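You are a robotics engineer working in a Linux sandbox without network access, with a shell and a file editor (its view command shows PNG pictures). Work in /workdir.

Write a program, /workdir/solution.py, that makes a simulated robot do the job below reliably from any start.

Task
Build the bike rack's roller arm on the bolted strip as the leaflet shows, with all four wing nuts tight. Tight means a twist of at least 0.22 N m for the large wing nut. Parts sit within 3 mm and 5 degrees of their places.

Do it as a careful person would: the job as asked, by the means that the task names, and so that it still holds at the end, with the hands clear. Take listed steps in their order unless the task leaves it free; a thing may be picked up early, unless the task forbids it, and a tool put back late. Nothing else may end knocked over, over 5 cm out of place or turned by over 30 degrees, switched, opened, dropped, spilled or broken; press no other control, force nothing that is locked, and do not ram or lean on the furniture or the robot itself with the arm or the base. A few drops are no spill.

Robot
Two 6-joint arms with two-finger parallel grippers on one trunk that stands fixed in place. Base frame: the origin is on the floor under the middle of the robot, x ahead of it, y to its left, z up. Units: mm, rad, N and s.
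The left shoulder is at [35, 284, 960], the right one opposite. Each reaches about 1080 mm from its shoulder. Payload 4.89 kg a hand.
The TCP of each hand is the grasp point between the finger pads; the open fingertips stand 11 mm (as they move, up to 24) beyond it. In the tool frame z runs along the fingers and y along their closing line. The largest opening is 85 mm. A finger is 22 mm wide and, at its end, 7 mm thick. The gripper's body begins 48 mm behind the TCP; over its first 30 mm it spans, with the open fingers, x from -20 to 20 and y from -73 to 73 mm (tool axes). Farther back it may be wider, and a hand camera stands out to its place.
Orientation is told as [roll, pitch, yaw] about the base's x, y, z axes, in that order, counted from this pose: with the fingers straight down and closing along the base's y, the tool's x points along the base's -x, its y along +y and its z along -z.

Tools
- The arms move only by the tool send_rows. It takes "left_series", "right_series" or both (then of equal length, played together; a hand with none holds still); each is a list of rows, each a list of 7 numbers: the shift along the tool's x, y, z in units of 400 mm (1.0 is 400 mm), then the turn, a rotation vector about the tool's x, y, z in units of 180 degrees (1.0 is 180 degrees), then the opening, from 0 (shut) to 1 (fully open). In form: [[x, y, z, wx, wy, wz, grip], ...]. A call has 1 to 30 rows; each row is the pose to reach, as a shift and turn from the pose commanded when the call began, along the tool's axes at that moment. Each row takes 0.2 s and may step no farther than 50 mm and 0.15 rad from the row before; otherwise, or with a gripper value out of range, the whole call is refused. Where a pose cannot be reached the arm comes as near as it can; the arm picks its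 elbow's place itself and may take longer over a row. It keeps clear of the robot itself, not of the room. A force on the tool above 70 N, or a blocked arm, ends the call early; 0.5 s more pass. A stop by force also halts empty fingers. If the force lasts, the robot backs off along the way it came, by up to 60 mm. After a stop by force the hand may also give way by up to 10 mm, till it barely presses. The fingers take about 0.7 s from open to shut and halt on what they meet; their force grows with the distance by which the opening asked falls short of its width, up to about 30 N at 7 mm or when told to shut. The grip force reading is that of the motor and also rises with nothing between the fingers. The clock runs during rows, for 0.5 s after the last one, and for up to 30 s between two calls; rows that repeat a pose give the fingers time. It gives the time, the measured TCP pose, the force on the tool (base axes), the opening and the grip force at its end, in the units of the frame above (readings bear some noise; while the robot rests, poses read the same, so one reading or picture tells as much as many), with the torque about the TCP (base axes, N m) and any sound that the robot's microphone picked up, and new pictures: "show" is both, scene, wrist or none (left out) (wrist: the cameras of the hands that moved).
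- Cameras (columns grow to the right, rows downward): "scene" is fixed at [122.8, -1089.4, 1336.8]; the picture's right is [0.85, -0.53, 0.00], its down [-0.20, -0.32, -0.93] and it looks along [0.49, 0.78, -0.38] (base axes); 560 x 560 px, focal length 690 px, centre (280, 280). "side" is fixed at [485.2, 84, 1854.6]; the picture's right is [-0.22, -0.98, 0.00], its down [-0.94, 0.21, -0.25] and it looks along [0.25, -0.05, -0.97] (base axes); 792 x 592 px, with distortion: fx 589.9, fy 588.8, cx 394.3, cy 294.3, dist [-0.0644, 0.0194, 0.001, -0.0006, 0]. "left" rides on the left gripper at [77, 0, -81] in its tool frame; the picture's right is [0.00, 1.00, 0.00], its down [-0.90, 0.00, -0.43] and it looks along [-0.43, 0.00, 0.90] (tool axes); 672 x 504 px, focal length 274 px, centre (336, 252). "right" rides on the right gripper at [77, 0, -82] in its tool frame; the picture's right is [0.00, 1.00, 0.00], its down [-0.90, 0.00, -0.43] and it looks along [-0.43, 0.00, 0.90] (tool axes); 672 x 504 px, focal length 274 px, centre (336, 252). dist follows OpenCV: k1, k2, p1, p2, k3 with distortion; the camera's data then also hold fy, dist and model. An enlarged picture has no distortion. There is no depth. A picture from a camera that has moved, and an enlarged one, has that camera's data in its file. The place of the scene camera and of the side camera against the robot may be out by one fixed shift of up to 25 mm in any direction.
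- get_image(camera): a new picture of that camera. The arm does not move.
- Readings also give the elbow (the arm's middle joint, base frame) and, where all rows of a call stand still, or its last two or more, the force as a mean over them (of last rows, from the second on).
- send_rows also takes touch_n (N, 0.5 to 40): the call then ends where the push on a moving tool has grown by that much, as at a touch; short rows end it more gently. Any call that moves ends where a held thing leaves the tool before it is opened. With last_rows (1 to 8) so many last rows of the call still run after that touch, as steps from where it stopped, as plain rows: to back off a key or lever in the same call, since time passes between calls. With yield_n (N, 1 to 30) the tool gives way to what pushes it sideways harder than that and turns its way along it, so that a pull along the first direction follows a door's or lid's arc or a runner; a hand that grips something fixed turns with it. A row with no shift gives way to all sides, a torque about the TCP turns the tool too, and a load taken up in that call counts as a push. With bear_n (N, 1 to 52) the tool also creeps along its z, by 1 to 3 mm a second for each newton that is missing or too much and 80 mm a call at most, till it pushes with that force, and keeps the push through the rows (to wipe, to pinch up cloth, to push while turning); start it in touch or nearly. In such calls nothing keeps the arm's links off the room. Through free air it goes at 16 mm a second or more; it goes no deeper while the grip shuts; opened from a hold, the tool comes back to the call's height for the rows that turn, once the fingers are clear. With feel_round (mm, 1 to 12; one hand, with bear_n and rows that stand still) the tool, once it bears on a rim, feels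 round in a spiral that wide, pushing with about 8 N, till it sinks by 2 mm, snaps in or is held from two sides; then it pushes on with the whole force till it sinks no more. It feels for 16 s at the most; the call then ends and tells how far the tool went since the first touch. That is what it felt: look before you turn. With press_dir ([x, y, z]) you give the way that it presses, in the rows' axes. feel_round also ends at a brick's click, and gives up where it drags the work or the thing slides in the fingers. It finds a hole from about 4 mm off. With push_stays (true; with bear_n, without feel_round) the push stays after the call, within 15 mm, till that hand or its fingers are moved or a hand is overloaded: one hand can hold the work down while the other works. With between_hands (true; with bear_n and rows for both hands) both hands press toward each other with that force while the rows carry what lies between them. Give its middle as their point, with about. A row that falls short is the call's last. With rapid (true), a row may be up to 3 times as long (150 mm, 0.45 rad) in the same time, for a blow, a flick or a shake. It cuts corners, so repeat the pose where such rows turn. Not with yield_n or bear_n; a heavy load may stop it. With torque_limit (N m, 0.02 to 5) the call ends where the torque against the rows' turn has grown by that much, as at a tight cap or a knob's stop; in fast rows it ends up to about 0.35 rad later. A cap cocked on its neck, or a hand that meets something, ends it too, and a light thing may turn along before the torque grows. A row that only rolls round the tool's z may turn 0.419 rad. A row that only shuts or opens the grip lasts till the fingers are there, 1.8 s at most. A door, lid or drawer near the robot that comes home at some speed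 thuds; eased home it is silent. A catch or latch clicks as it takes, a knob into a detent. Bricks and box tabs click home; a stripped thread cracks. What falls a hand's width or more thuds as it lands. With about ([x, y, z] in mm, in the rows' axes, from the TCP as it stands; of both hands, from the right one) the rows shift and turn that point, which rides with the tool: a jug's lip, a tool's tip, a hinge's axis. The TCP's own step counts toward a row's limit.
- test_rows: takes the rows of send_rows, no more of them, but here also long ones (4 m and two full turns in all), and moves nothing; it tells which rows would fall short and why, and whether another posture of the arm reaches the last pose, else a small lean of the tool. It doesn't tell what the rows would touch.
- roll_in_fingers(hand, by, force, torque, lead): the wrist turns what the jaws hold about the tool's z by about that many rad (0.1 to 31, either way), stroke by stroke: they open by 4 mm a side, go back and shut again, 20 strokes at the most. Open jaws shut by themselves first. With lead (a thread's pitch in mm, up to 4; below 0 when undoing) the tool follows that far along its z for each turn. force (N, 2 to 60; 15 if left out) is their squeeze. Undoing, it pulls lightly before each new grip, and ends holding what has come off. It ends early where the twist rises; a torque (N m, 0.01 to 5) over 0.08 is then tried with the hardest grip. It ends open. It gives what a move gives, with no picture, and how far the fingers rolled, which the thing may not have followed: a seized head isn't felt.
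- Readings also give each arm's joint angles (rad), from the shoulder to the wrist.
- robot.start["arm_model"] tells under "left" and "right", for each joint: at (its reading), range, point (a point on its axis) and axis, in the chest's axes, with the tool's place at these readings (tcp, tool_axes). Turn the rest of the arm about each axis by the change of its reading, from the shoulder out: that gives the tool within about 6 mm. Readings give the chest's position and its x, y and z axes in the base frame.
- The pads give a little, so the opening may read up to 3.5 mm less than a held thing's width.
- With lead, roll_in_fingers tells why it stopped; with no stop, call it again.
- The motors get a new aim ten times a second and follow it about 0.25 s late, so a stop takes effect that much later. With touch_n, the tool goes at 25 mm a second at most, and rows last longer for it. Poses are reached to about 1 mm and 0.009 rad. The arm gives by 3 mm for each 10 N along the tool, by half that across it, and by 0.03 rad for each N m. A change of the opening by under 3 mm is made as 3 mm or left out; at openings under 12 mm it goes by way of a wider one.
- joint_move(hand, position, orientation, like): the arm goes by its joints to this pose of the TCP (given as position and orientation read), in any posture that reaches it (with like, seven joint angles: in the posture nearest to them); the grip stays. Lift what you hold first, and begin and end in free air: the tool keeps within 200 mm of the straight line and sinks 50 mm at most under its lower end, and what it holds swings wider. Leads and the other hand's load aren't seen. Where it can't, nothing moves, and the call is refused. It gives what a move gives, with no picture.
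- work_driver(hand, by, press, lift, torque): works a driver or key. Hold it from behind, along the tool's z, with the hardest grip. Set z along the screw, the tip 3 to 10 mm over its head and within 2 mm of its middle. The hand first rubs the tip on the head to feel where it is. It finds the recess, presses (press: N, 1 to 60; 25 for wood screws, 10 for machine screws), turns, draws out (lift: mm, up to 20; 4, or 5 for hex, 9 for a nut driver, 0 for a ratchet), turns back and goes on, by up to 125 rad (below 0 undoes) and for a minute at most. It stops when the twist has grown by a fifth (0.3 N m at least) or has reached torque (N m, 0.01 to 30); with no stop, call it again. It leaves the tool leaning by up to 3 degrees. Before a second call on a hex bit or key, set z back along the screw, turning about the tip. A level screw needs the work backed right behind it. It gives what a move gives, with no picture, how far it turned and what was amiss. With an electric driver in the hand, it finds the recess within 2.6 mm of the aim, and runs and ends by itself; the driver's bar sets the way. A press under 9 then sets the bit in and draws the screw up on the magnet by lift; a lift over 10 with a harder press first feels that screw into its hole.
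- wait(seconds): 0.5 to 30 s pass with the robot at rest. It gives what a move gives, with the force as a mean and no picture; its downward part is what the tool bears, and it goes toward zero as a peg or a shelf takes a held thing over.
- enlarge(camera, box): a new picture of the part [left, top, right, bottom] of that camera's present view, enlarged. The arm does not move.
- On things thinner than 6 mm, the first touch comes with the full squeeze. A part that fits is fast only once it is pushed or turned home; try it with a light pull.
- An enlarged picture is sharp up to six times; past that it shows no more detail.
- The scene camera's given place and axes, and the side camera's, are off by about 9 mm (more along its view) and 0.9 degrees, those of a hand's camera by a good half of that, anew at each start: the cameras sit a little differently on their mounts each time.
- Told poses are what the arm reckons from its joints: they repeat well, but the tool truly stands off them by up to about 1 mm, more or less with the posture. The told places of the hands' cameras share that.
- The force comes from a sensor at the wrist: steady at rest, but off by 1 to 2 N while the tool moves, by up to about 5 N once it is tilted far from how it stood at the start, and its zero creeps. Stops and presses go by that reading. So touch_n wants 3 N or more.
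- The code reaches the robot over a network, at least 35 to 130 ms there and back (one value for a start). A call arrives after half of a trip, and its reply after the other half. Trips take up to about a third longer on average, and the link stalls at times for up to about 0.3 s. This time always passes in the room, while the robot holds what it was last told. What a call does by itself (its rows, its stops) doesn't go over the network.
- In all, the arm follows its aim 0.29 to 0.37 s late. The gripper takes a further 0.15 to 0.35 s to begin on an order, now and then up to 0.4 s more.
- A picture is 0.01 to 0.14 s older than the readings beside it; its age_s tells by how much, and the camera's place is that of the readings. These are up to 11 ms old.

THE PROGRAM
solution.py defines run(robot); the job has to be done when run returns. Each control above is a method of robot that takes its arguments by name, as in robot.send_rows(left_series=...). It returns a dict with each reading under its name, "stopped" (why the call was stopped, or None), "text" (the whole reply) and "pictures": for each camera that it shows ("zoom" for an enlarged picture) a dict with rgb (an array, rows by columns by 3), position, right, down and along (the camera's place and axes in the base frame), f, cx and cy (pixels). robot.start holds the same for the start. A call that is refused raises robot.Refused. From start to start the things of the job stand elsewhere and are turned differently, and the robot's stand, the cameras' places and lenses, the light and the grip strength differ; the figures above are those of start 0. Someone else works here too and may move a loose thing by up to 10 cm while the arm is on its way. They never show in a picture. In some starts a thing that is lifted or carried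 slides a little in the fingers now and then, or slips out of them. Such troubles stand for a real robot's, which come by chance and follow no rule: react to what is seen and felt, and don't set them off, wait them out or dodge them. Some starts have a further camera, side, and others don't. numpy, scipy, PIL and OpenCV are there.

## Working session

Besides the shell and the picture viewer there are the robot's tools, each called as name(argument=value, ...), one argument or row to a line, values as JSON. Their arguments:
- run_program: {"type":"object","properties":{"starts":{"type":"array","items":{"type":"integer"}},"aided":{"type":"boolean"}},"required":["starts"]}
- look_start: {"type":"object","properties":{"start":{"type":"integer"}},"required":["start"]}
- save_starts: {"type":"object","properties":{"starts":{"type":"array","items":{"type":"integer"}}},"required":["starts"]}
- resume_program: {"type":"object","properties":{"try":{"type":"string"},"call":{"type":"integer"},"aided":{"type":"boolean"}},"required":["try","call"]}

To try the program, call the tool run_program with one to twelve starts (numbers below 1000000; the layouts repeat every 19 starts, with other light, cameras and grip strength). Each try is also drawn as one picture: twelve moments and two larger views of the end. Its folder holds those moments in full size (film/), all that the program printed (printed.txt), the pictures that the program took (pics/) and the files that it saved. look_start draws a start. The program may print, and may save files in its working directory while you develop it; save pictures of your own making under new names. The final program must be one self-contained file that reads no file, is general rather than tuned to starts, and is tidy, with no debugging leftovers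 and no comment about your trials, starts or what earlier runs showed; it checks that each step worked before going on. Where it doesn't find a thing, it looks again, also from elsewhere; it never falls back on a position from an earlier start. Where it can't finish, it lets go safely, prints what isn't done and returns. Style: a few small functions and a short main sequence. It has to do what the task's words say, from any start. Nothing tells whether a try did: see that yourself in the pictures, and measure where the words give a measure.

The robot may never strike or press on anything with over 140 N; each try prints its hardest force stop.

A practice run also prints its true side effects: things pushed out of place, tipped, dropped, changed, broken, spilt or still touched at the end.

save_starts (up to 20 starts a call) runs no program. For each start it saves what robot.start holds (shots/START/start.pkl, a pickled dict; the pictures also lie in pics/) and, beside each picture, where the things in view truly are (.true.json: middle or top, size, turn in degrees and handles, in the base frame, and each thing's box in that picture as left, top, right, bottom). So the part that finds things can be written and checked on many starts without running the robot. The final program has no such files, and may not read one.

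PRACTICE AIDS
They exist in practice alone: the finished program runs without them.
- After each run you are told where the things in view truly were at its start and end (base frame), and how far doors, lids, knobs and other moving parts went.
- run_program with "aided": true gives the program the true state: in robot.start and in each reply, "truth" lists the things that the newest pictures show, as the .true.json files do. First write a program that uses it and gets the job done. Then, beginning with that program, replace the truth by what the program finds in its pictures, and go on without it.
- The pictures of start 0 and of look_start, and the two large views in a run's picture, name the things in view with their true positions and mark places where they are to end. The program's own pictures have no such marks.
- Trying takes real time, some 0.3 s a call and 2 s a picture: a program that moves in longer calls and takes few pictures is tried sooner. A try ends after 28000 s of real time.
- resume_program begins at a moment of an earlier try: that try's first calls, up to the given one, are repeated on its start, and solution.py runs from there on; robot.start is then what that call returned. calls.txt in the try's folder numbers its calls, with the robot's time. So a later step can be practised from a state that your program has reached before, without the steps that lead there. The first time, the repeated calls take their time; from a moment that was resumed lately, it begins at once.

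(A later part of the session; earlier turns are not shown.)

```bash
cd /workdir && ls && wc -l src/*.py
```

```text
dev
old
pics
runs
shots
solution.py
src
src_018
src_021
start0
tmp
   77 src/1_geom.py
  229 src/2_edges.py
   92 src/3_parts.py
  248 src/4_arm.py
  105 src/5_bench.py
  187 src/6_find.py
  288 src/7_plan.py
  347 src/8_handle.py
   90 src/8_nuts.py
   82 src/9_main.py
 1745 total
```

```bash
cd /workdir && cat src/7_plan.py
```

```text
# ---------------------------------------------------------------- choosing grasps

BLOCKED = np.inf
CLEARANCE = 0.5  # of the fingertips over the mat

ENDWISE = [np.c_[-way * Y, way * Z, -X] for way in (1, -1)]  # axes of a tool that shuts along a part's hole
WING_SPAN, WING_TIPS = 39.8, [[(x, y, z) for x in (-2, 2) for z in (14, 19.5)] for y in (19.7, -19.7)]


@dataclass(eq=False)
class Grasp:
    T: np.ndarray        # the tool's pose in the part's frame
    contact: np.ndarray  # the point between the pads, in the part's frame
    width: float
    cost: float = 0.0
    mounts: bool = True  # whether the part can go onto its bolt in this grasp
    lands: bool = False  # whether a fingertip must touch down to reach the part
    play: float = 14.0   # by how much the fingers open wider than the part, where there is room


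@dataclass
class Plan:
    """How an arm takes a part, and whether it goes to its seat or is first set down in one of the goal poses."""
    cost: float = BLOCKED
    part: Part = None
    arm: Arm = None
    grasp: Grasp = None
    tool: np.ndarray = None
    opening: float = FULL_OPENING
    goals: np.ndarray = None


def cheapest(plans):
    return min(plans, key=lambda plan: plan.cost, default=Plan())


def grasp_of(width, contact, depth, lean, azimuth=0, **more):
    """A grasp that leans about its closing line, with the pads' lowest corner depth below the contact."""
    sin, cos = abs(np.sin(np.radians(lean))), np.cos(np.radians(lean))
    aside = min(abs(lean) / 25, 1) * max(0, 11 - depth)
    on_pad = [-np.sign(lean) * aside, 0, fingertip(width) - (depth - (11 - aside) * sin) / cos]
    R = turn(Z, azimuth) @ turn(Y, lean) @ DOWN
    return Grasp(pose(contact - R @ on_pad, R), np.array(contact, float), width, **more)


def pinch_of(width, contact, R, past, cost):
    """A grasp that serves only to move a part; the fingertips reach so far past the contact."""
    return Grasp(pose(contact - (fingertip(width) - past) * R[:, 2], R), np.array(contact, float), width, cost, False)


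def fallen_grasps(width, height):
    """Grasps for a round part that is on its side or leans: across its middle, or by its two faces."""
    return ([pinch_of(width, height / 2 * Z, turn(Y, lean) @ DOWN, 6, 20) for lean in (-90, -75, -60, 60, 75, 90)]
            + [pinch_of(height, (width / 2 - 6, 0, height / 2), R, 6, 50) for R in ENDWISE])


@lru_cache(None)
def grasps(kind):
    leans = (0, -15, 15, -30, 30, -45, 45)
    if kind in BOARDS:
        width, x = dict(fork=(40.3, -1.3), cover=(38, 0))[kind]
        return [grasp_of(width, (x, 0, 7.5), depth, lean, azimuth, cost=cost) for depth, cost in ((12, 0), (6, 30))
                for lean in (0, -8, 8, -16, 16, -24, 24, -32, 32, -42, 42) for azimuth in (90, -90)]
    if kind == "nut":
        return ([grasp_of(16.5, 8 * Z, 4.5, lean, 90, mounts=not lean) for lean in leans[:5]]
                + [pinch_of(11.7, (5.8, 0, 5.85), R, 2.5, 10) for R in ENDWISE])
    if kind == "washer":
        return ([grasp_of(24, 1.5 * Z, 4.5, lean) for lean in leans[:5]]
                + [grasp_of(24, 2.2 * Z, 1.4, lean, cost=40, lands=True, play=7) for lean in leans[:5]]
                + fallen_grasps(24, 3))
    width, height, level, depth = dict(flange=(50, 8, 5.6, 4), roller=(34.5, 60, 45, 15), spacer=(37, 31, 24, 9))[kind]
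    return [grasp_of(width, level * Z, depth, lean) for lean in leans] + fallen_grasps(width, height)


def by_wings(part, relief, way, lean, aside, lag):
    """A grasp of a nut's wing tips that reaches as low as it can and follows their slope to within lag."""
    (x, y, z), contact = way * part.T[:3, 1], 16.8 * Z
    slope = np.degrees(np.arcsin(np.clip(z, -1, 1)))
    roll = np.clip(slope - np.clip(slope, -lag, lag), -40, 40)
    tool = pose(apply(part.T, contact), turn(Z, np.degrees(np.arctan2(-x, y))) @ turn(X, roll))
    tool = tool @ grasp_of(WING_SPAN, 0 * Z, 10, lean).T @ pose(aside * X)
    lacking = max(0, CLEARANCE - relief.headroom(apply(tool, hand_points(WING_SPAN + 10, WING_SPAN))))
    tool = tool @ pose(lacking / tool[2, 2] * Z)
    on_pads = apply(inv(tool) @ part.T, WING_TIPS)
    overlap = np.minimum(fingertip(WING_SPAN) - on_pads[..., 2], 11 - abs(on_pads[..., 0])).max(1).min()
    shallow = max(0, 4 - overlap)
    cost = 3 * shallow ** 2 + 10 * max(0, abs(slope - roll) - 4) + 0.06 * lean ** 2 + abs(aside)
    holds = overlap > 0 and abs(slope - roll) < 14
    return Grasp(inv(part.T) @ tool, contact, WING_SPAN, cost if holds else BLOCKED, False, lacking * shallow > 0)


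def wing_grasps(part, relief):
    return [min((by_wings(part, relief, way, lean, aside, lag) for aside in (0, -4, 4, -8, 8) for lag in (4, 8, 13)),
                key=lambda grasp: grasp.cost) for lean in (0, -12, 12, -24, 24) for way in (1, -1) if part.kind == "nut"]


def strain(arm, tools, rise, twist=0.0):
    """What speaks against each of the tool's poses, from which it must be able to rise so far."""
    spare = np.minimum(arm.spare_reach(tools), arm.spare_reach(shifted(tools, rise * Z)))
    turned, tilt = arm.twist(tools), np.degrees(np.arccos(np.clip(-tools[:, 2, 2], -1, 1)))
    cost = (0.25 * tilt + 0.008 * tilt ** 2 + 0.05 * abs(turned - twist) + 0.6 * (12 - spare).clip(0)
            + 0.05 * (-100 * tools[:, 2, 0]).clip(0) ** 1.5)  # a low camera sees badly
    far = tools[:, 1, 3] * np.sign(arm.shoulder[1]) < -330
    return np.where((spare < 0) | (abs(turned) > TWIST_LIMIT - 4) | (tilt > 75) | far, BLOCKED, cost)


def doubts(part, tools):
    """What speaks against each of the tool's poses because one like it has missed the part."""
    return sum(100 * (abs(tools[:, :3, 1] @ T[:3, 1]) > 0.9) * (tools[:, :3, 2] @ T[:3, 2] > 0.85) for T in part.misses)


def best_pose(arm, grasp, tools, costs, relief, short=1.5, per_mm=10.0):
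    """The cheapest of the tool's poses with room for the hand, which may stop up to short above the pose."""
    best = Plan()
    for i in np.argsort(costs):
        if costs[i] + grasp.cost >= best.cost:
            break
        for play, margin, extra in ((14, 6, 0), (10, 2, 15), (6, 0, 70)):
            opening = min(grasp.width + min(play, grasp.play), FULL_OPENING)
            lacking = max(0, CLEARANCE - arm.headroom(relief, tools[i], opening, grasp.width, margin))
            cost = costs[i] + grasp.cost + extra + per_mm * lacking
            if lacking <= short and cost < best.cost:
                best = Plan(cost, None, arm, grasp, shifted(tools[i], lacking * Z), opening)
    return best


def best_pick(arm, grasp, part, relief):
    """The pads may meet the part a little askew."""
    askew = (0, 3, 6, 10, 14) if part.kind in BOARDS else (0, 7, 12) if tilt_of(part.T) > 3 else (0,)
    angles, alike = np.unique([askew, np.negative(askew)]), symmetries(part.kind)
    across = unit(np.cross(grasp.T[:3, 1], Z)) if grasp.mounts else grasp.T[:3, 0]
    rolled = np.array([pose(grasp.contact) @ spin(across, a) @ pose(-grasp.contact) @ grasp.T for a in angles])
    tools = (part.T @ alike[:, None] @ rolled).reshape(-1, 4, 4)
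    costs = strain(arm, tools, 20) + doubts(part, tools) + np.tile(2 * abs(angles), len(alike))
    return best_pose(arm, grasp, tools, costs, relief, 1.5 if grasp.mounts else 0.6)


def all_picks(bench, part, relief):
    plans = [best_pick(arm, grasp, part, relief) for arm in bench.arms for grasp in grasps(part.kind)]
    for grasp, arm in itertools.product(wing_grasps(part, relief), bench.arms):
        tools = (part.T @ grasp.T)[None]
        plans.append(best_pose(arm, grasp, tools, strain(arm, tools, 20) + doubts(part, tools), relief, 0.6))
    return sorted((plan for plan in plans if plan.cost < BLOCKED), key=lambda plan: plan.cost)


def best_place(arm, grasp, held, goals, relief, short=7):
    """Where the tool sets a part down in one of the goal poses, or lets it go up to short above."""
    tools = goals @ inv(held)
    return best_pose(arm, grasp, tools, strain(arm, tools, 15), relief, short, 8)


def best_mount(bench, arm, grasp, held, seat, relief):
    """Where the tool lets go of a part on its bolts."""
    alike = turns(24) if seat.kind == "nut" else symmetries(seat.kind)
    tools, height = bench.strip @ seat.T @ alike @ inv(held), BOLT_TOP - seat.T[2, 3]
    costs = strain(arm, tools, height + 4, 160 if seat.kind == "nut" else 0)
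    if seat.kind == "nut":
        costs[arm.twist(tools) < 140] = BLOCKED
    return best_pose(arm, grasp, tools, costs, relief, max(height - 7, 0), 0.4)


@lru_cache(None)
def turns(n):
    return np.array([spin(Z, 360 * k / n) for k in range(n)])


def cramped(relief, spots):
    """What speaks against each of these spots on the mat as a place for a part that is to be taken again."""
    x, y, _ = apply(inv(relief.frame), spots).T
    inside = (MAT_X[0] + 30 < x) & (x < MAT_X[1] - 25) & (abs(y) < MAT_Y[1] - 50)
    tests = ((32, 1), (44, 1), (44, 14), (60, 14), (90, 40))  # how far around, and from what height on, things count
    return np.where(inside, sum(11 * (relief.headroom(spots[:, None], far) < -height) for far, height in tests), BLOCKED)


def free_spots(bench, part, near):
    """Places on the mat that will stay free, each with its cost; the roomy ones and those near a point come first."""
    relief = bench.relief(part, finished=True)
    spots = apply(bench.frame, [(x, y, 0) for x in range(MAT_X[0] + 35, MAT_X[1] - 30, 22)
                                for y in range(MAT_Y[0] + 60, MAT_Y[1] - 55, 25)])
    spots = spots[relief.headroom(spots[:, None], 32) > -1]
    costs, chosen = 0.1 * norm(spots - near, axis=1) + cramped(relief, spots), []
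    for i in np.argsort(costs):
        if len(chosen) < 8 and all(norm(spots[i] - other) > 60 for other, _ in chosen):
            chosen.append((spots[i], costs[i]))
    return chosen


@lru_cache(None)
def resting_turns(kind):
    """Sets of attitudes to set a part down in, the best first.

    It may be let go at a slant, from which it rights itself; or else on its side, or about to fall on it."""
    if kind == "nut":
        wings_to_robot = [spin(Z, 180 + a) for a in range(-60, 61, 20)]
        return [[S @ spin(Y, tilt) @ flip for tilt in tilts for S in headings for flip in symmetries("nut")]
                for tilts, headings in (((0, 24), turns(24)), ((90,), wings_to_robot), ((120,), wings_to_robot))]
    slants = dict(flange=(25, 45), washer=(25, 45), spacer=(30, 90), roller=(12, 90)).get(kind, ())
    return [turns(24)] + [[S @ spin(Y, tilt) for tilt in (slant, -slant) for S in turns(24)] for slant in slants]


def resting_at(shape, attitude, spot):
    return shifted(attitude, spot - apply(attitude, shape.centre) * [1, 1, 0] - apply(attitude, shape.points)[:, 2].min() * Z)


def plan_direct(bench, part, seat, relief):
    """The best way to take a part straight to its seat."""
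    plans = []
    for arm, grasp in itertools.product(bench.arms, grasps(part.kind)):
        mount = best_mount(bench, arm, grasp, inv(grasp.T), seat, relief) if grasp.mounts else Plan()
        if mount.cost < cheapest(plans).cost:
            plans.append(best_pick(arm, grasp, part, relief))
            plans[-1].cost, plans[-1].part = plans[-1].cost + mount.cost, part
    return cheapest(plans)


def plan_relay(bench, part, seat, relief):
    """The best way to set a part down elsewhere, so that it gets nearer to going onto its seat."""
    near = (part.centre + 2 * apply(bench.strip, seat.T[:3, 3] if seat else np.zeros(3))) / 3
    spots, picks = free_spots(bench, part, near), all_picks(bench, part, relief)
    best = Plan()
    for (rank, attitudes_there), (spot, extra) in itertools.product(enumerate(resting_turns(part.kind)), spots):
        goals = np.array([resting_at(part.shape, T, spot) for T in attitudes_there])
        extra += 50 + rank * (170 + 150 * part.moves)
        if seat and rank == 0:
            extra += plan_direct(bench, Part(part.kind, goals[0]), seat, relief).cost
        for pick in itertools.takewhile(lambda pick: pick.cost + extra < best.cost, picks):
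            cost = pick.cost + extra + best_place(pick.arm, pick.grasp, inv(pick.grasp.T), goals, relief).cost
            best = cheapest([best, replace(pick, cost=cost, part=part, goals=goals)])
    return best


def plan_shove(bench, part):
    """The best way to push a part out into the open with shut fingers; its goal is the tool's last pose."""
    foot, top = part.points[:, 2].min(), part.points[:, 2].max()
    relief, low = bench.relief(part), bench.relief(part, under=top + 2)
    leans = [np.eye(4)] + [spin([*axis, 0], lean) for lean in (9, 22, 38) for axis in ring(1, 8)]
    tools = np.array([lean @ S @ pose(fingertip(0) * Z, DOWN) for lean in leans for S in turns(12)])
    tools[:, 2, 3] += foot + 1.2 - apply(tools, hand_points(0, 0))[..., 2].min(1)
    below, best = np.r_[part.centre[:2], 0], Plan()
    for way, length in itertools.product(np.c_[ring(1, 20), np.zeros(20)], (45, 85, 130)):
        steps = np.linspace(0, length, 9)[:, None] * way
        extra = 0.1 * length + cramped(relief, below + steps[-1:] + bench.frame[2, 3] * Z)[0]
        if extra >= best.cost or low.headroom(np.vstack(part.points + steps[2:, None]), -4) < -1.5:
            continue
        starts = shifted(tools, below + (((part.points - below) @ way).min() - 17) * way)
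        for arm in bench.arms:
            costs = np.maximum(strain(arm, starts, 20), strain(arm, shifted(starts, steps[-1]), 20))
            costs += extra + doubts(part, starts)
            for i in itertools.takewhile(lambda i: costs[i] < best.cost, np.argsort(costs)):
                if all(arm.headroom(relief, shifted(starts[i], step), 0, 0, 2) > 0 for step in steps):
                    best = Plan(costs[i], part, arm, None, starts[i], 0, shifted(starts[i], steps[-1]))
    return best


def plan_among(bench, parts, seat):
    """The best next move with one of these parts toward filling a seat."""
    best = Plan()
    for planner, good_enough in ((plan_direct, 90), (plan_relay, BLOCKED)):
        for part in parts:
            plan = planner(bench, part, seat, bench.relief(part))
            plan.cost += 20 * len(part.misses) + 20 * part.moves + 600 * max(0, SURE - part.share)
            best = cheapest([best, plan])
        if best.cost < good_enough:
            return best
    return cheapest(plan_shove(bench, part) for part in parts if part.kind not in BOARDS and part.share > SURE)


def plan_for(bench, seat):
    """The best next move toward filling a seat. A part that lies on the roller arm, or in its way, comes first."""
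    parts = [part for part in bench.loose if part.kind == seat.kind]
    strays = [part for part in parts if len(part.misses) < 4 and part.share > SURE
              and bench.relief(part, True).headroom(part.points * [1, 1, 0] + bench.frame[2, 3] * Z) < -40]
    plan = plan_among(bench, strays, seat)
    return plan if plan.part else plan_among(bench, parts, seat)


def plan_clearing(bench):
    """A move for a part that the growing roller arm would shut in; it has no part if there is none."""
    for part in bench.loose:
        x, y, _ = apply(inv(bench.frame), part.centre)
        near = part.kind in ("spacer", "nut") and abs(x + 20) < 110 and abs(y) < 300
        if near and part.share > SURE and len(part.misses) + part.moves < 2:
            now, later = (cheapest(all_picks(bench, part, bench.relief(part, finished))) for finished in (False, True))
            if later.cost > min(now.cost + 25, 100) and (plan := plan_relay(bench, part, None, bench.relief(part))).part:
                return plan
    return Plan()
```

```bash
cd /workdir && cat src/8_handle.py
```

```text
# ---------------------------------------------------------------- getting about and looking round

CRUISE, HOVER = 145.0, 68.0  # the least heights of hand and load over the mat: to cross it, to look at a part
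VIEWPOINTS = [(-25, 245), (-25, -245), (130, 90), (130, -90), (60, 450), (60, -450), (-170, 150), (-170, -150)]


def lowest(arm, T, opening):
    """The height of the lowest point of hand and load."""
    return apply(T, np.vstack([hand_points(round(opening), round(opening)), arm.carried()]))[:, 2].min()


def raised(arm, T, height, opening):
    return shifted(T, max(0, height - lowest(arm, T, opening)) * Z)


def room_at(arm, relief, T):
    room = arm.headroom(relief, T, FULL_OPENING, arm.width, 8)
    return min(room, relief.headroom(apply(T, arm.carried()), 8)) if arm.load else room


def travel(bench, arm, target, opening=None):
    """Rise, cross over whatever stands in between, and come down at the target."""
    for other in bench.arms:
        if other is not arm and norm((other.T - other.home)[:3, 3]) > 20:
            travel(bench, other, other.home)
    relief = bench.relief()
    for height in bench.frame[2, 3] + CRUISE + np.arange(0, 200, 25):
        up, over = (arm.drawn_in(raised(arm, T, height, arm.width)) for T in (arm.T, target))
        if min(room_at(arm, relief, T) for T in arm.between(up, over, 42)) > 6:
            break
    if opening is not None:
        arm.move(up)
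        arm.asked = opening
    arm.move(up, over, target)


def overlook(bench, arm, spot):
    """A wide view from high over a spot of the mat."""
    x, y, _ = apply(inv(bench.frame), spot)
    above = apply(bench.frame, [min(x, MAT_X[1]), min(y, MAT_Y[1]), 380])
    travel(bench, arm, arm.drawn_in(pose(above, DOWN)))
    return arm.look_wide()


def find_bench(left, right):
    """Find the strip from above, and make the two arms agree on where it is."""
    right.move(right.home)
    for x, y in ((700, 0), (620, 160), (620, -120), (780, 80)):
        left.move(left.drawn_in(pose([x, y, 1110], turn(Y, -8) @ DOWN)))
        rough, match = rough_bench(left.view(left.enlarge((0, 0), left.lens.size)))
        if match < 0.6:
            continue
        views = [overlook(Bench(rough, [left, right]), arm, apply(rough, [*spot, 0]))
                 for arm, spot in zip((left, right), VIEWPOINTS)]
        (frame, share), (other, other_share) = (exact_bench(view, rough) for view in views)
        if min(share, other_share) > SURE:
            bench, shift = Bench(frame, [left, right]), (frame - other)[:3, 3]
            right.shift, right.T, views[1].T = shift, shifted(right.T, shift), shifted(views[1].T, shift)
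            for view in views:
                take_stock(bench, view)
            return bench
    raise Mishap("the bolted strip was not found")


def survey(bench, kind, spots):
    """Look down from over the spots, then from further places for as long as a part of the kind is missing."""
    further = apply(bench.frame, np.c_[VIEWPOINTS, np.zeros(len(VIEWPOINTS))])
    further = sorted(further, key=lambda spot: norm(spot - spots[0])) if spots else further
    for spot in itertools.chain(spots, itertools.takewhile(lambda _: bench.lacks(kind), further)):
        arm = max(bench.arms, key=lambda arm: (spot[1] + 40) * arm.shoulder[1])
        view = overlook(bench, arm, spot)
        take_stock(bench, view)
        if bench.lacks(kind):
            search_odd_places(bench, view, kind)


# ---------------------------------------------------------------- taking and setting down

def nearest_alike(kind, T, to):
    """Of the moves that leave a part looking the same, the one that brings T nearest to a pose."""
    alike = symmetries(kind)
    return alike[np.einsum("kij,ij->k", (T @ alike)[:, :3, :3], to[:3, :3]).argmax()]


def locate(bench, arm, part, radius, least=SEEN):
    """Look closely at a loose part and bring its pose up to date."""
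    view = arm.look(part.points, radius + 6)
    before, (part.T, part.share) = part.T, refit(bench, part, view, radius)
    if part.share < SURE and radius > 10:
        anyhow = identify(bench, view.behind(bench.things(part)), apply(before, part.shape.centre), [part.kind], True)
        if anyhow and anyhow.share > part.share + 0.08:
            part.T = anyhow.T
            part.T, part.share = refit(bench, part, view, 2)
    part.T = part.T @ nearest_alike(part.kind, part.T, before)
    if part.share < least:
        part.T = before
        bench.phantoms.append(part.centre)
        raise Mishap(f"the {part.kind} is not where it was")
    if part.share > SURE:
        bench.note(part)


def in_sight(bench, arm, part, T):
    """Whether other parts would leave the camera a view of this one from a pose of the tool."""
    return arm.lens.behind(bench.things(part), T @ arm.eye).screened(part.points).mean() < 0.3


def lookout(bench, arm, part, hover):
    """The hover pose, or else one nearby from which the part can be seen."""
    relief = bench.relief()
    others = (arm.drawn_in(raised(arm, pose(part.centre) @ spin(Z, a) @ pose(R=DOWN), part.centre[2] + height, 60))
              for height in (HOVER, CRUISE) for a in (0, 45, -45, 90, -90, 135, -135, 180))
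    others = (T for T in others if abs(arm.twist(T)) < TWIST_LIMIT and room_at(arm, relief, T) > 6)
    return next((T for T in itertools.chain([hover], others) if in_sight(bench, arm, part, T)), hover)


def reaim(bench, plan, before, within):
    """The tool's pose for a part that was planned at another pose; None if that calls for a new plan."""
    part, was = plan.part, apply(before, plan.part.shape.centre)
    shift, yaw = part.centre - was, rotvec(part.T[:3, :3] @ before[:3, :3].T) * Z
    tool = pose(was + shift * [1, 1, part.kind != "nut"], turn(yaw)) @ pose(-was) @ plan.tool
    lacking = max(0, CLEARANCE - plan.arm.headroom(bench.relief(part), tool, plan.opening, plan.grasp.width, 0))
    near = norm(shift) < within and norm(yaw) < 0.2 and angle_between(part.T, before) < (12 if within > 4 else 25)
    return shifted(tool, lacking * Z) if near and lacking < 2 and plan.arm.spare_reach(tool) > -3 else None


def squeezed(part, held, grasp):
    """A part's pose in the tool's frame, turned as in the grasp, once the pads have squared and centred it."""
    held = held @ nearest_alike(part.kind, held, inv(grasp.T))
    contact, line = apply(held, grasp.contact), (held @ grasp.T)[:3, 1]
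    return pose(contact * [1, 0, 1], swing(line, Y)) @ pose(-contact) @ held


def pick(bench, plan):
    """Take a part as planned. Gives False, with the hand empty, if a closer look calls for a new plan."""
    arm, part, planned = plan.arm, plan.part, plan.part.T
    height = max(bench.frame[2, 3] + HOVER, part.points[:, 2].max() + 15)
    hover = arm.drawn_in(raised(arm, plan.tool, height, plan.opening))
    outlook = lookout(bench, arm, part, hover)
    travel(bench, arm, outlook, plan.opening)
    locate(bench, arm, part, 26)
    tool = reaim(bench, plan, planned, 6)
    if tool is None:
        return False
    if outlook is not hover:
        travel(bench, arm, hover)
    back = unit(Z - tool[2, 1] * tool[:3, 1])  # along the pads' faces
    above = arm.drawn_in(raised(arm, shifted(tool, 20 * back), height - 6, plan.opening))
    touched = arm.feel((above, 5), (shifted(tool, 20 * back), 5), (shifted(tool, 4 * back), 5), (tool, 1.5))
    if touched and (arm.T - tool)[2, 3] > 3.5:
        arm.move(shifted(arm.T, 10 * back))
        raise Mishap(f"something is in the way of the {part.kind}")
    floor, planned, plan.tool = arm.T[2, 3] + 1 if touched else -np.inf, part.T, tool
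    if in_sight(bench, arm, part, arm.T):
        locate(bench, arm, part, 7, 0.7 * SEEN)
    tool = reaim(bench, plan, planned, 4)
    if tool is None:
        return False
    arm.settle(shifted(tool, max(0, floor - tool[2, 3]) * Z), 0.6 if part.kind == "nut" else 1.2)
    if plan.grasp.lands and not arm.feel((shifted(tool, -4 * Z), 0.7), touch=4) and (tool - arm.T)[2, 3] > 3.3:
        arm.move(tool)
    arm.grasp = plan.grasp
    arm.take(part)
    arm.held = squeezed(part, inv(arm.T) @ part.T, plan.grasp)
    bench.loose.remove(part)
    return True


def check_hold(bench, arm, view):
    """Fit the held part's pose in the hand anew; gives whether it has stayed about as it was."""
    shape, before, axes = arm.load.shape, arm.T @ arm.held, arm.T[:3, :3]
    twist = 10 * (arm.load.kind == "nut" and arm.grasp.mounts)  # a nut that is held by its boss may turn about it
    T, share = max((fit(shape, before @ spin(Z, a), view, [1.5, 0.4, 0.5, 0.7, 2, 0.7 + twist / 3], axes, 0.3)
                    for a in {0, twist, -twist}), key=lambda entry: entry[1])
    contact = pose(apply(arm.T, [0, 0, fingertip(arm.width) - 6]))
    slid = [shifted(contact @ spin(axes[:, 1], a) @ inv(contact) @ T, -drop * Z)
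            for a in range(-24, 25, 8) for drop in (0, 3, 6, 10)]
    other, its_share = best_fit(shape, slid, view, 6, [3, 0.5, 2, 1.5, 8, 2], 4, axes=axes, least=0.3)
    if its_share > max(1.15 * share, SEEN):
        T, share = other, its_share
    if share > 0.7 * SEEN:
        arm.held = inv(arm.T) @ T
    return norm(apply(arm.T @ arm.held, shape.points) - apply(before, shape.points), axis=1).max() < 4


def set_down(bench, arm, goals, short=7):
    """Set the held part down on the mat in one of the goal poses, and see how it lies."""
    part, relief = arm.load, bench.relief()
    for _ in range(2):
        place = best_place(arm, arm.grasp, arm.held, goals, relief, short)
        if place.tool is None:
            raise Mishap(f"there is no room for the {part.kind}")
        travel(bench, arm, arm.drawn_in(raised(arm, place.tool, bench.frame[2, 3] + HOVER, arm.width)))
        if check_hold(bench, arm, arm.look(apply(arm.T, arm.carried()), 12)):
            break
    hover, goal = arm.T, goals[np.argmin([angle_between(T, place.tool @ arm.held) for T in goals])]
    tool = best_place(arm, arm.grasp, arm.held, goal[None], relief, short).tool
    tool = place.tool if tool is None else tool
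    above = arm.drawn_in(raised(arm, tool, bench.frame[2, 3] + HOVER - 6, arm.width))
    arm.feel((above, 5), (shifted(tool, 4 * Z), 5), (shifted(tool, -4 * Z), 1.2), touch=5)
    if (arm.T - tool)[2, 3] > 8:
        bench.clutter.append(prism(ring(25, 12), 0, 60).at(pose(goal[:3, 3])))
        raise Mishap(f"something is in the way of the {part.kind}")
    resting = rests_near(Part(part.kind, arm.T @ arm.held))[0]
    part.T, part.moves = bench.ground().rested(part.shape, resting, resting[:3, 3] + 1e4 * Z), part.moves + 1
    bench.loose.append(part)
    arm.let_go(place.opening)
    arm.move(arm.drawn_in(shifted(arm.T, (hover - arm.T)[2, 3] * Z)))
    if in_sight(bench, arm, part, arm.T):
        locate(bench, arm, part, 20)


def shove(bench, plan):
    """Push a part out into the open with shut fingers, and see where it has got to."""
    arm, part = plan.arm, plan.part
    travel(bench, arm, arm.drawn_in(raised(arm, plan.tool, part.points[:, 2].max() + HOVER, 0)), plan.opening)
    arm.feel((shifted(plan.tool, 6 * Z), 5), (shifted(plan.tool, -3 * Z), 1), touch=4)
    rise = max((arm.T - plan.tool)[2, 3] + 0.6, -0.8) * Z
    if rise[2] > 4 or arm.feel((shifted(plan.tool, rise), 2), (shifted(plan.goals, rise), 5), touch=7):
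        raise Mishap(f"the {part.kind} could not be pushed far")
    survey(bench, part.kind, [arm.T[:3, 3]])


def put_aside(bench, arm):
    """Set the held part down where it lay at first, or else at any free place."""
    part, relief = Part(arm.load.kind, arm.T @ arm.held), bench.relief()
    rests = [bench.frame @ pose(p) for kind, p in RESTS if kind == part.kind and kind in BOARDS]
    choices = [np.array([T, T @ spin(Z, 180)][:SPINS[part.kind]]) for T in rests] or [
        np.array([resting_at(part.shape, T, spot) for T in attitudes_there])
        for attitudes_there in resting_turns(part.kind) + [turns(24) @ pose(R=part.T[:3, :3])]
        for spot, _ in free_spots(bench, part, part.centre)]
    for short, goals in itertools.product((7, 25), choices):
        if best_place(arm, arm.grasp, arm.held, goals, relief, short).tool is not None:
            return set_down(bench, arm, goals, short)
    raise Mishap(f"there is no room for the {part.kind}")


# ---------------------------------------------------------------- putting parts on the bolts

NUDGES = [(0, 0)] + [r * np.array(d) for r in (0.9, 1.8) for d in ((1, 0), (-1, 0), (0, 1), (0, -1))] + [(0, 0)]


def bolts_of(seat):
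    return dict(fork=INNER, cover=BOLT_Y).get(seat.kind, (seat.T[1, 3],))


def standoff(bench, arm, seat, entry, relief, rank):
    """A pose near the entry from which the camera sees both the held part and the tips of its bolts."""
    tips = apply(bench.strip, [(*p, z) for y in bolts_of(seat) for p in ring(5.5, 8, (0, y)) for z in (BOLT_TOP, BOLT_TOP - 9)])

    def cost(T):
        hidden = arm.sight(T).behind(arm.load.shape.at(T @ arm.held)).screened(tips).mean()
        unfit = arm.spare_reach(T) < 0 or room_at(arm, relief, T) < 2
        return norm((T - entry)[:2, 3]) + 200 * hidden + 300 * unfit

    shifts = [np.zeros(2)] + [p for radius in (10, 20, 30, 42, 56) for p in ring(radius, 12)]
    return arm.drawn_in(sorted((shifted(entry, [*p, 18]) for p in shifts), key=cost)[2 * rank])


def find_bolts(bench, arm, seat, view):
    """Fit the strip, which is loose in its cleats, to the tips of the seat's bolts."""
    ys, T, slack = bolts_of(seat), bench.strip, 3.0
    view = view.behind(arm.load.shape.at(arm.T @ arm.held))
    if seat.kind in ("washer", "nut"):  # the bare bolt mirrors the cover, so that its edges are faint
        T, slack = best_fit(bolt_in_cover(ys[0], seat.kind == "nut"), [T], view, 7, [3, 3, 0.3, 0, 0, 0.5], least=0.3)[0], 0.5
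    T, share = best_fit(bolt_tips(ys), [T], view.behind(bench.things()), 2.4 * slack,
                        [slack, slack, 0.3, 0, 0, 1.5 * (len(ys) > 1)], least=0.3)
    if share > SEEN:
        bench.strip = T
    return share > SEEN


def align(bench, arm, seat):
    """Bring the held part just over its bolts. Gives the plan to mount it, and the tool's pose as it enters."""
    for attempt in range(4):
        relief = bench.relief()
        plan = best_mount(bench, arm, arm.grasp, arm.held, seat, relief)
        if plan.tool is None:
            break
        goal, middle = inv(bench.strip) @ plan.tool @ arm.held, arm.load.shape.centre
        depth = BOLT_TOP + middle[2] - apply(goal, middle)[2]
        outlook = standoff(bench, arm, seat, shifted(plan.tool, depth * Z), relief, attempt)
        if min(room_at(arm, relief, T) for T in arm.between(arm.T, outlook, 10)) > 2 and angle_between(arm.T, outlook) < 10:
            arm.move(outlook)
        else:
            travel(bench, arm, outlook)
        tips = apply(bench.strip, [(0, y, z) for y in bolts_of(seat) for z in (BOLT_TOP, BOLT_TOP - 20)])
        view = arm.look(np.vstack([apply(arm.T, arm.carried()), tips]), 12)
        if check_hold(bench, arm, view) & find_bolts(bench, arm, seat, view):
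            plan.tool = bench.strip @ goal @ inv(arm.held)
            entry = shifted(plan.tool, depth * Z)
            arm.move(shifted(entry, 10 * Z), shifted(entry, 3 * Z))
            arm.settle(shifted(entry, 3 * Z), 0.4)
            return plan, entry
    raise Mishap(f"the {seat.kind} could not be lined up with its bolt")


def lower(arm, target):
    """Lower the held part to the target, nudging it sideways wherever it catches. Gives whether it got there."""
    for nudge in NUDGES:
        height = (arm.T - target)[2, 3]
        legs = ((height + 1, 2), (max(height - 7, 2), 1.5), (2, 3.5), (-1, 1.5))
        arm.feel(*((shifted(target, [*nudge, z]), step) for z, step in legs))
        if (arm.T - target)[2, 3] < 3:
            return True
    return False


def seen_on_bolt(bench, arm, seat, gaps):
    """Which of these heights over its seat the camera sees a part at, or None."""
    poses = [shifted(bench.strip @ seat.T, gap * Z) for gap in gaps]
    view = arm.look(np.vstack(apply(np.array(poses), seat.shape.points)), 10).behind(bench.things() + bench.bolts())
    yaws = dict(spacer=(0, 15, 30)).get(seat.kind, (0,))
    slack = [1, 1, 0.7, 0.5, 0.5, 8 if len(yaws) > 1 else 0.5]
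    shares = [best_fit(seat.shape, [T @ spin(Z, a) for a in yaws], view, 3, slack, least=0.25)[1] for T in poses]
    return gaps[np.argmax(shares)] if max(shares) > 0.8 * SEEN else None


def gap_to_seat(bench, arm, seat):
    """How far over its seat the part that was let go has come to rest."""
    for rise in (0, 25, 25):
        if rise:
            arm.feel((arm.drawn_in(shifted(arm.T, rise * Z)), 5), touch=15)
        for gaps in ([0], np.arange(4, BOLT_TOP - seat.T[2, 3], 2)):
            if (gap := seen_on_bolt(bench, arm, seat, gaps)) is not None:
                return gap
    raise Mishap(f"the {seat.kind} is not on its bolt")


def mount(bench, arm, seat):
    """Thread the held part on its bolts, lower it as far as the hand can go, and let it sink to its seat."""
    part, (plan, entry) = arm.load, align(bench, arm, seat)
    for _ in range(4):
        with suppress(Slip):
            if not lower(arm, plan.tool) and (entry - arm.T)[2, 3] < 7:
                arm.feel((shifted(entry, 15 * Z), 4), touch=15)
                plan, entry = align(bench, arm, seat)
                continue
        arm.let_go(plan.opening)
        gap = gap_to_seat(bench, arm, seat)
        if not gap:
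            return
        arm.feel((shifted(entry, (seat.T[2, 3] + gap - BOLT_TOP) * Z), 3))
        arm.take(part)
    raise Mishap(f"the {seat.kind} does not go down its bolt")
```

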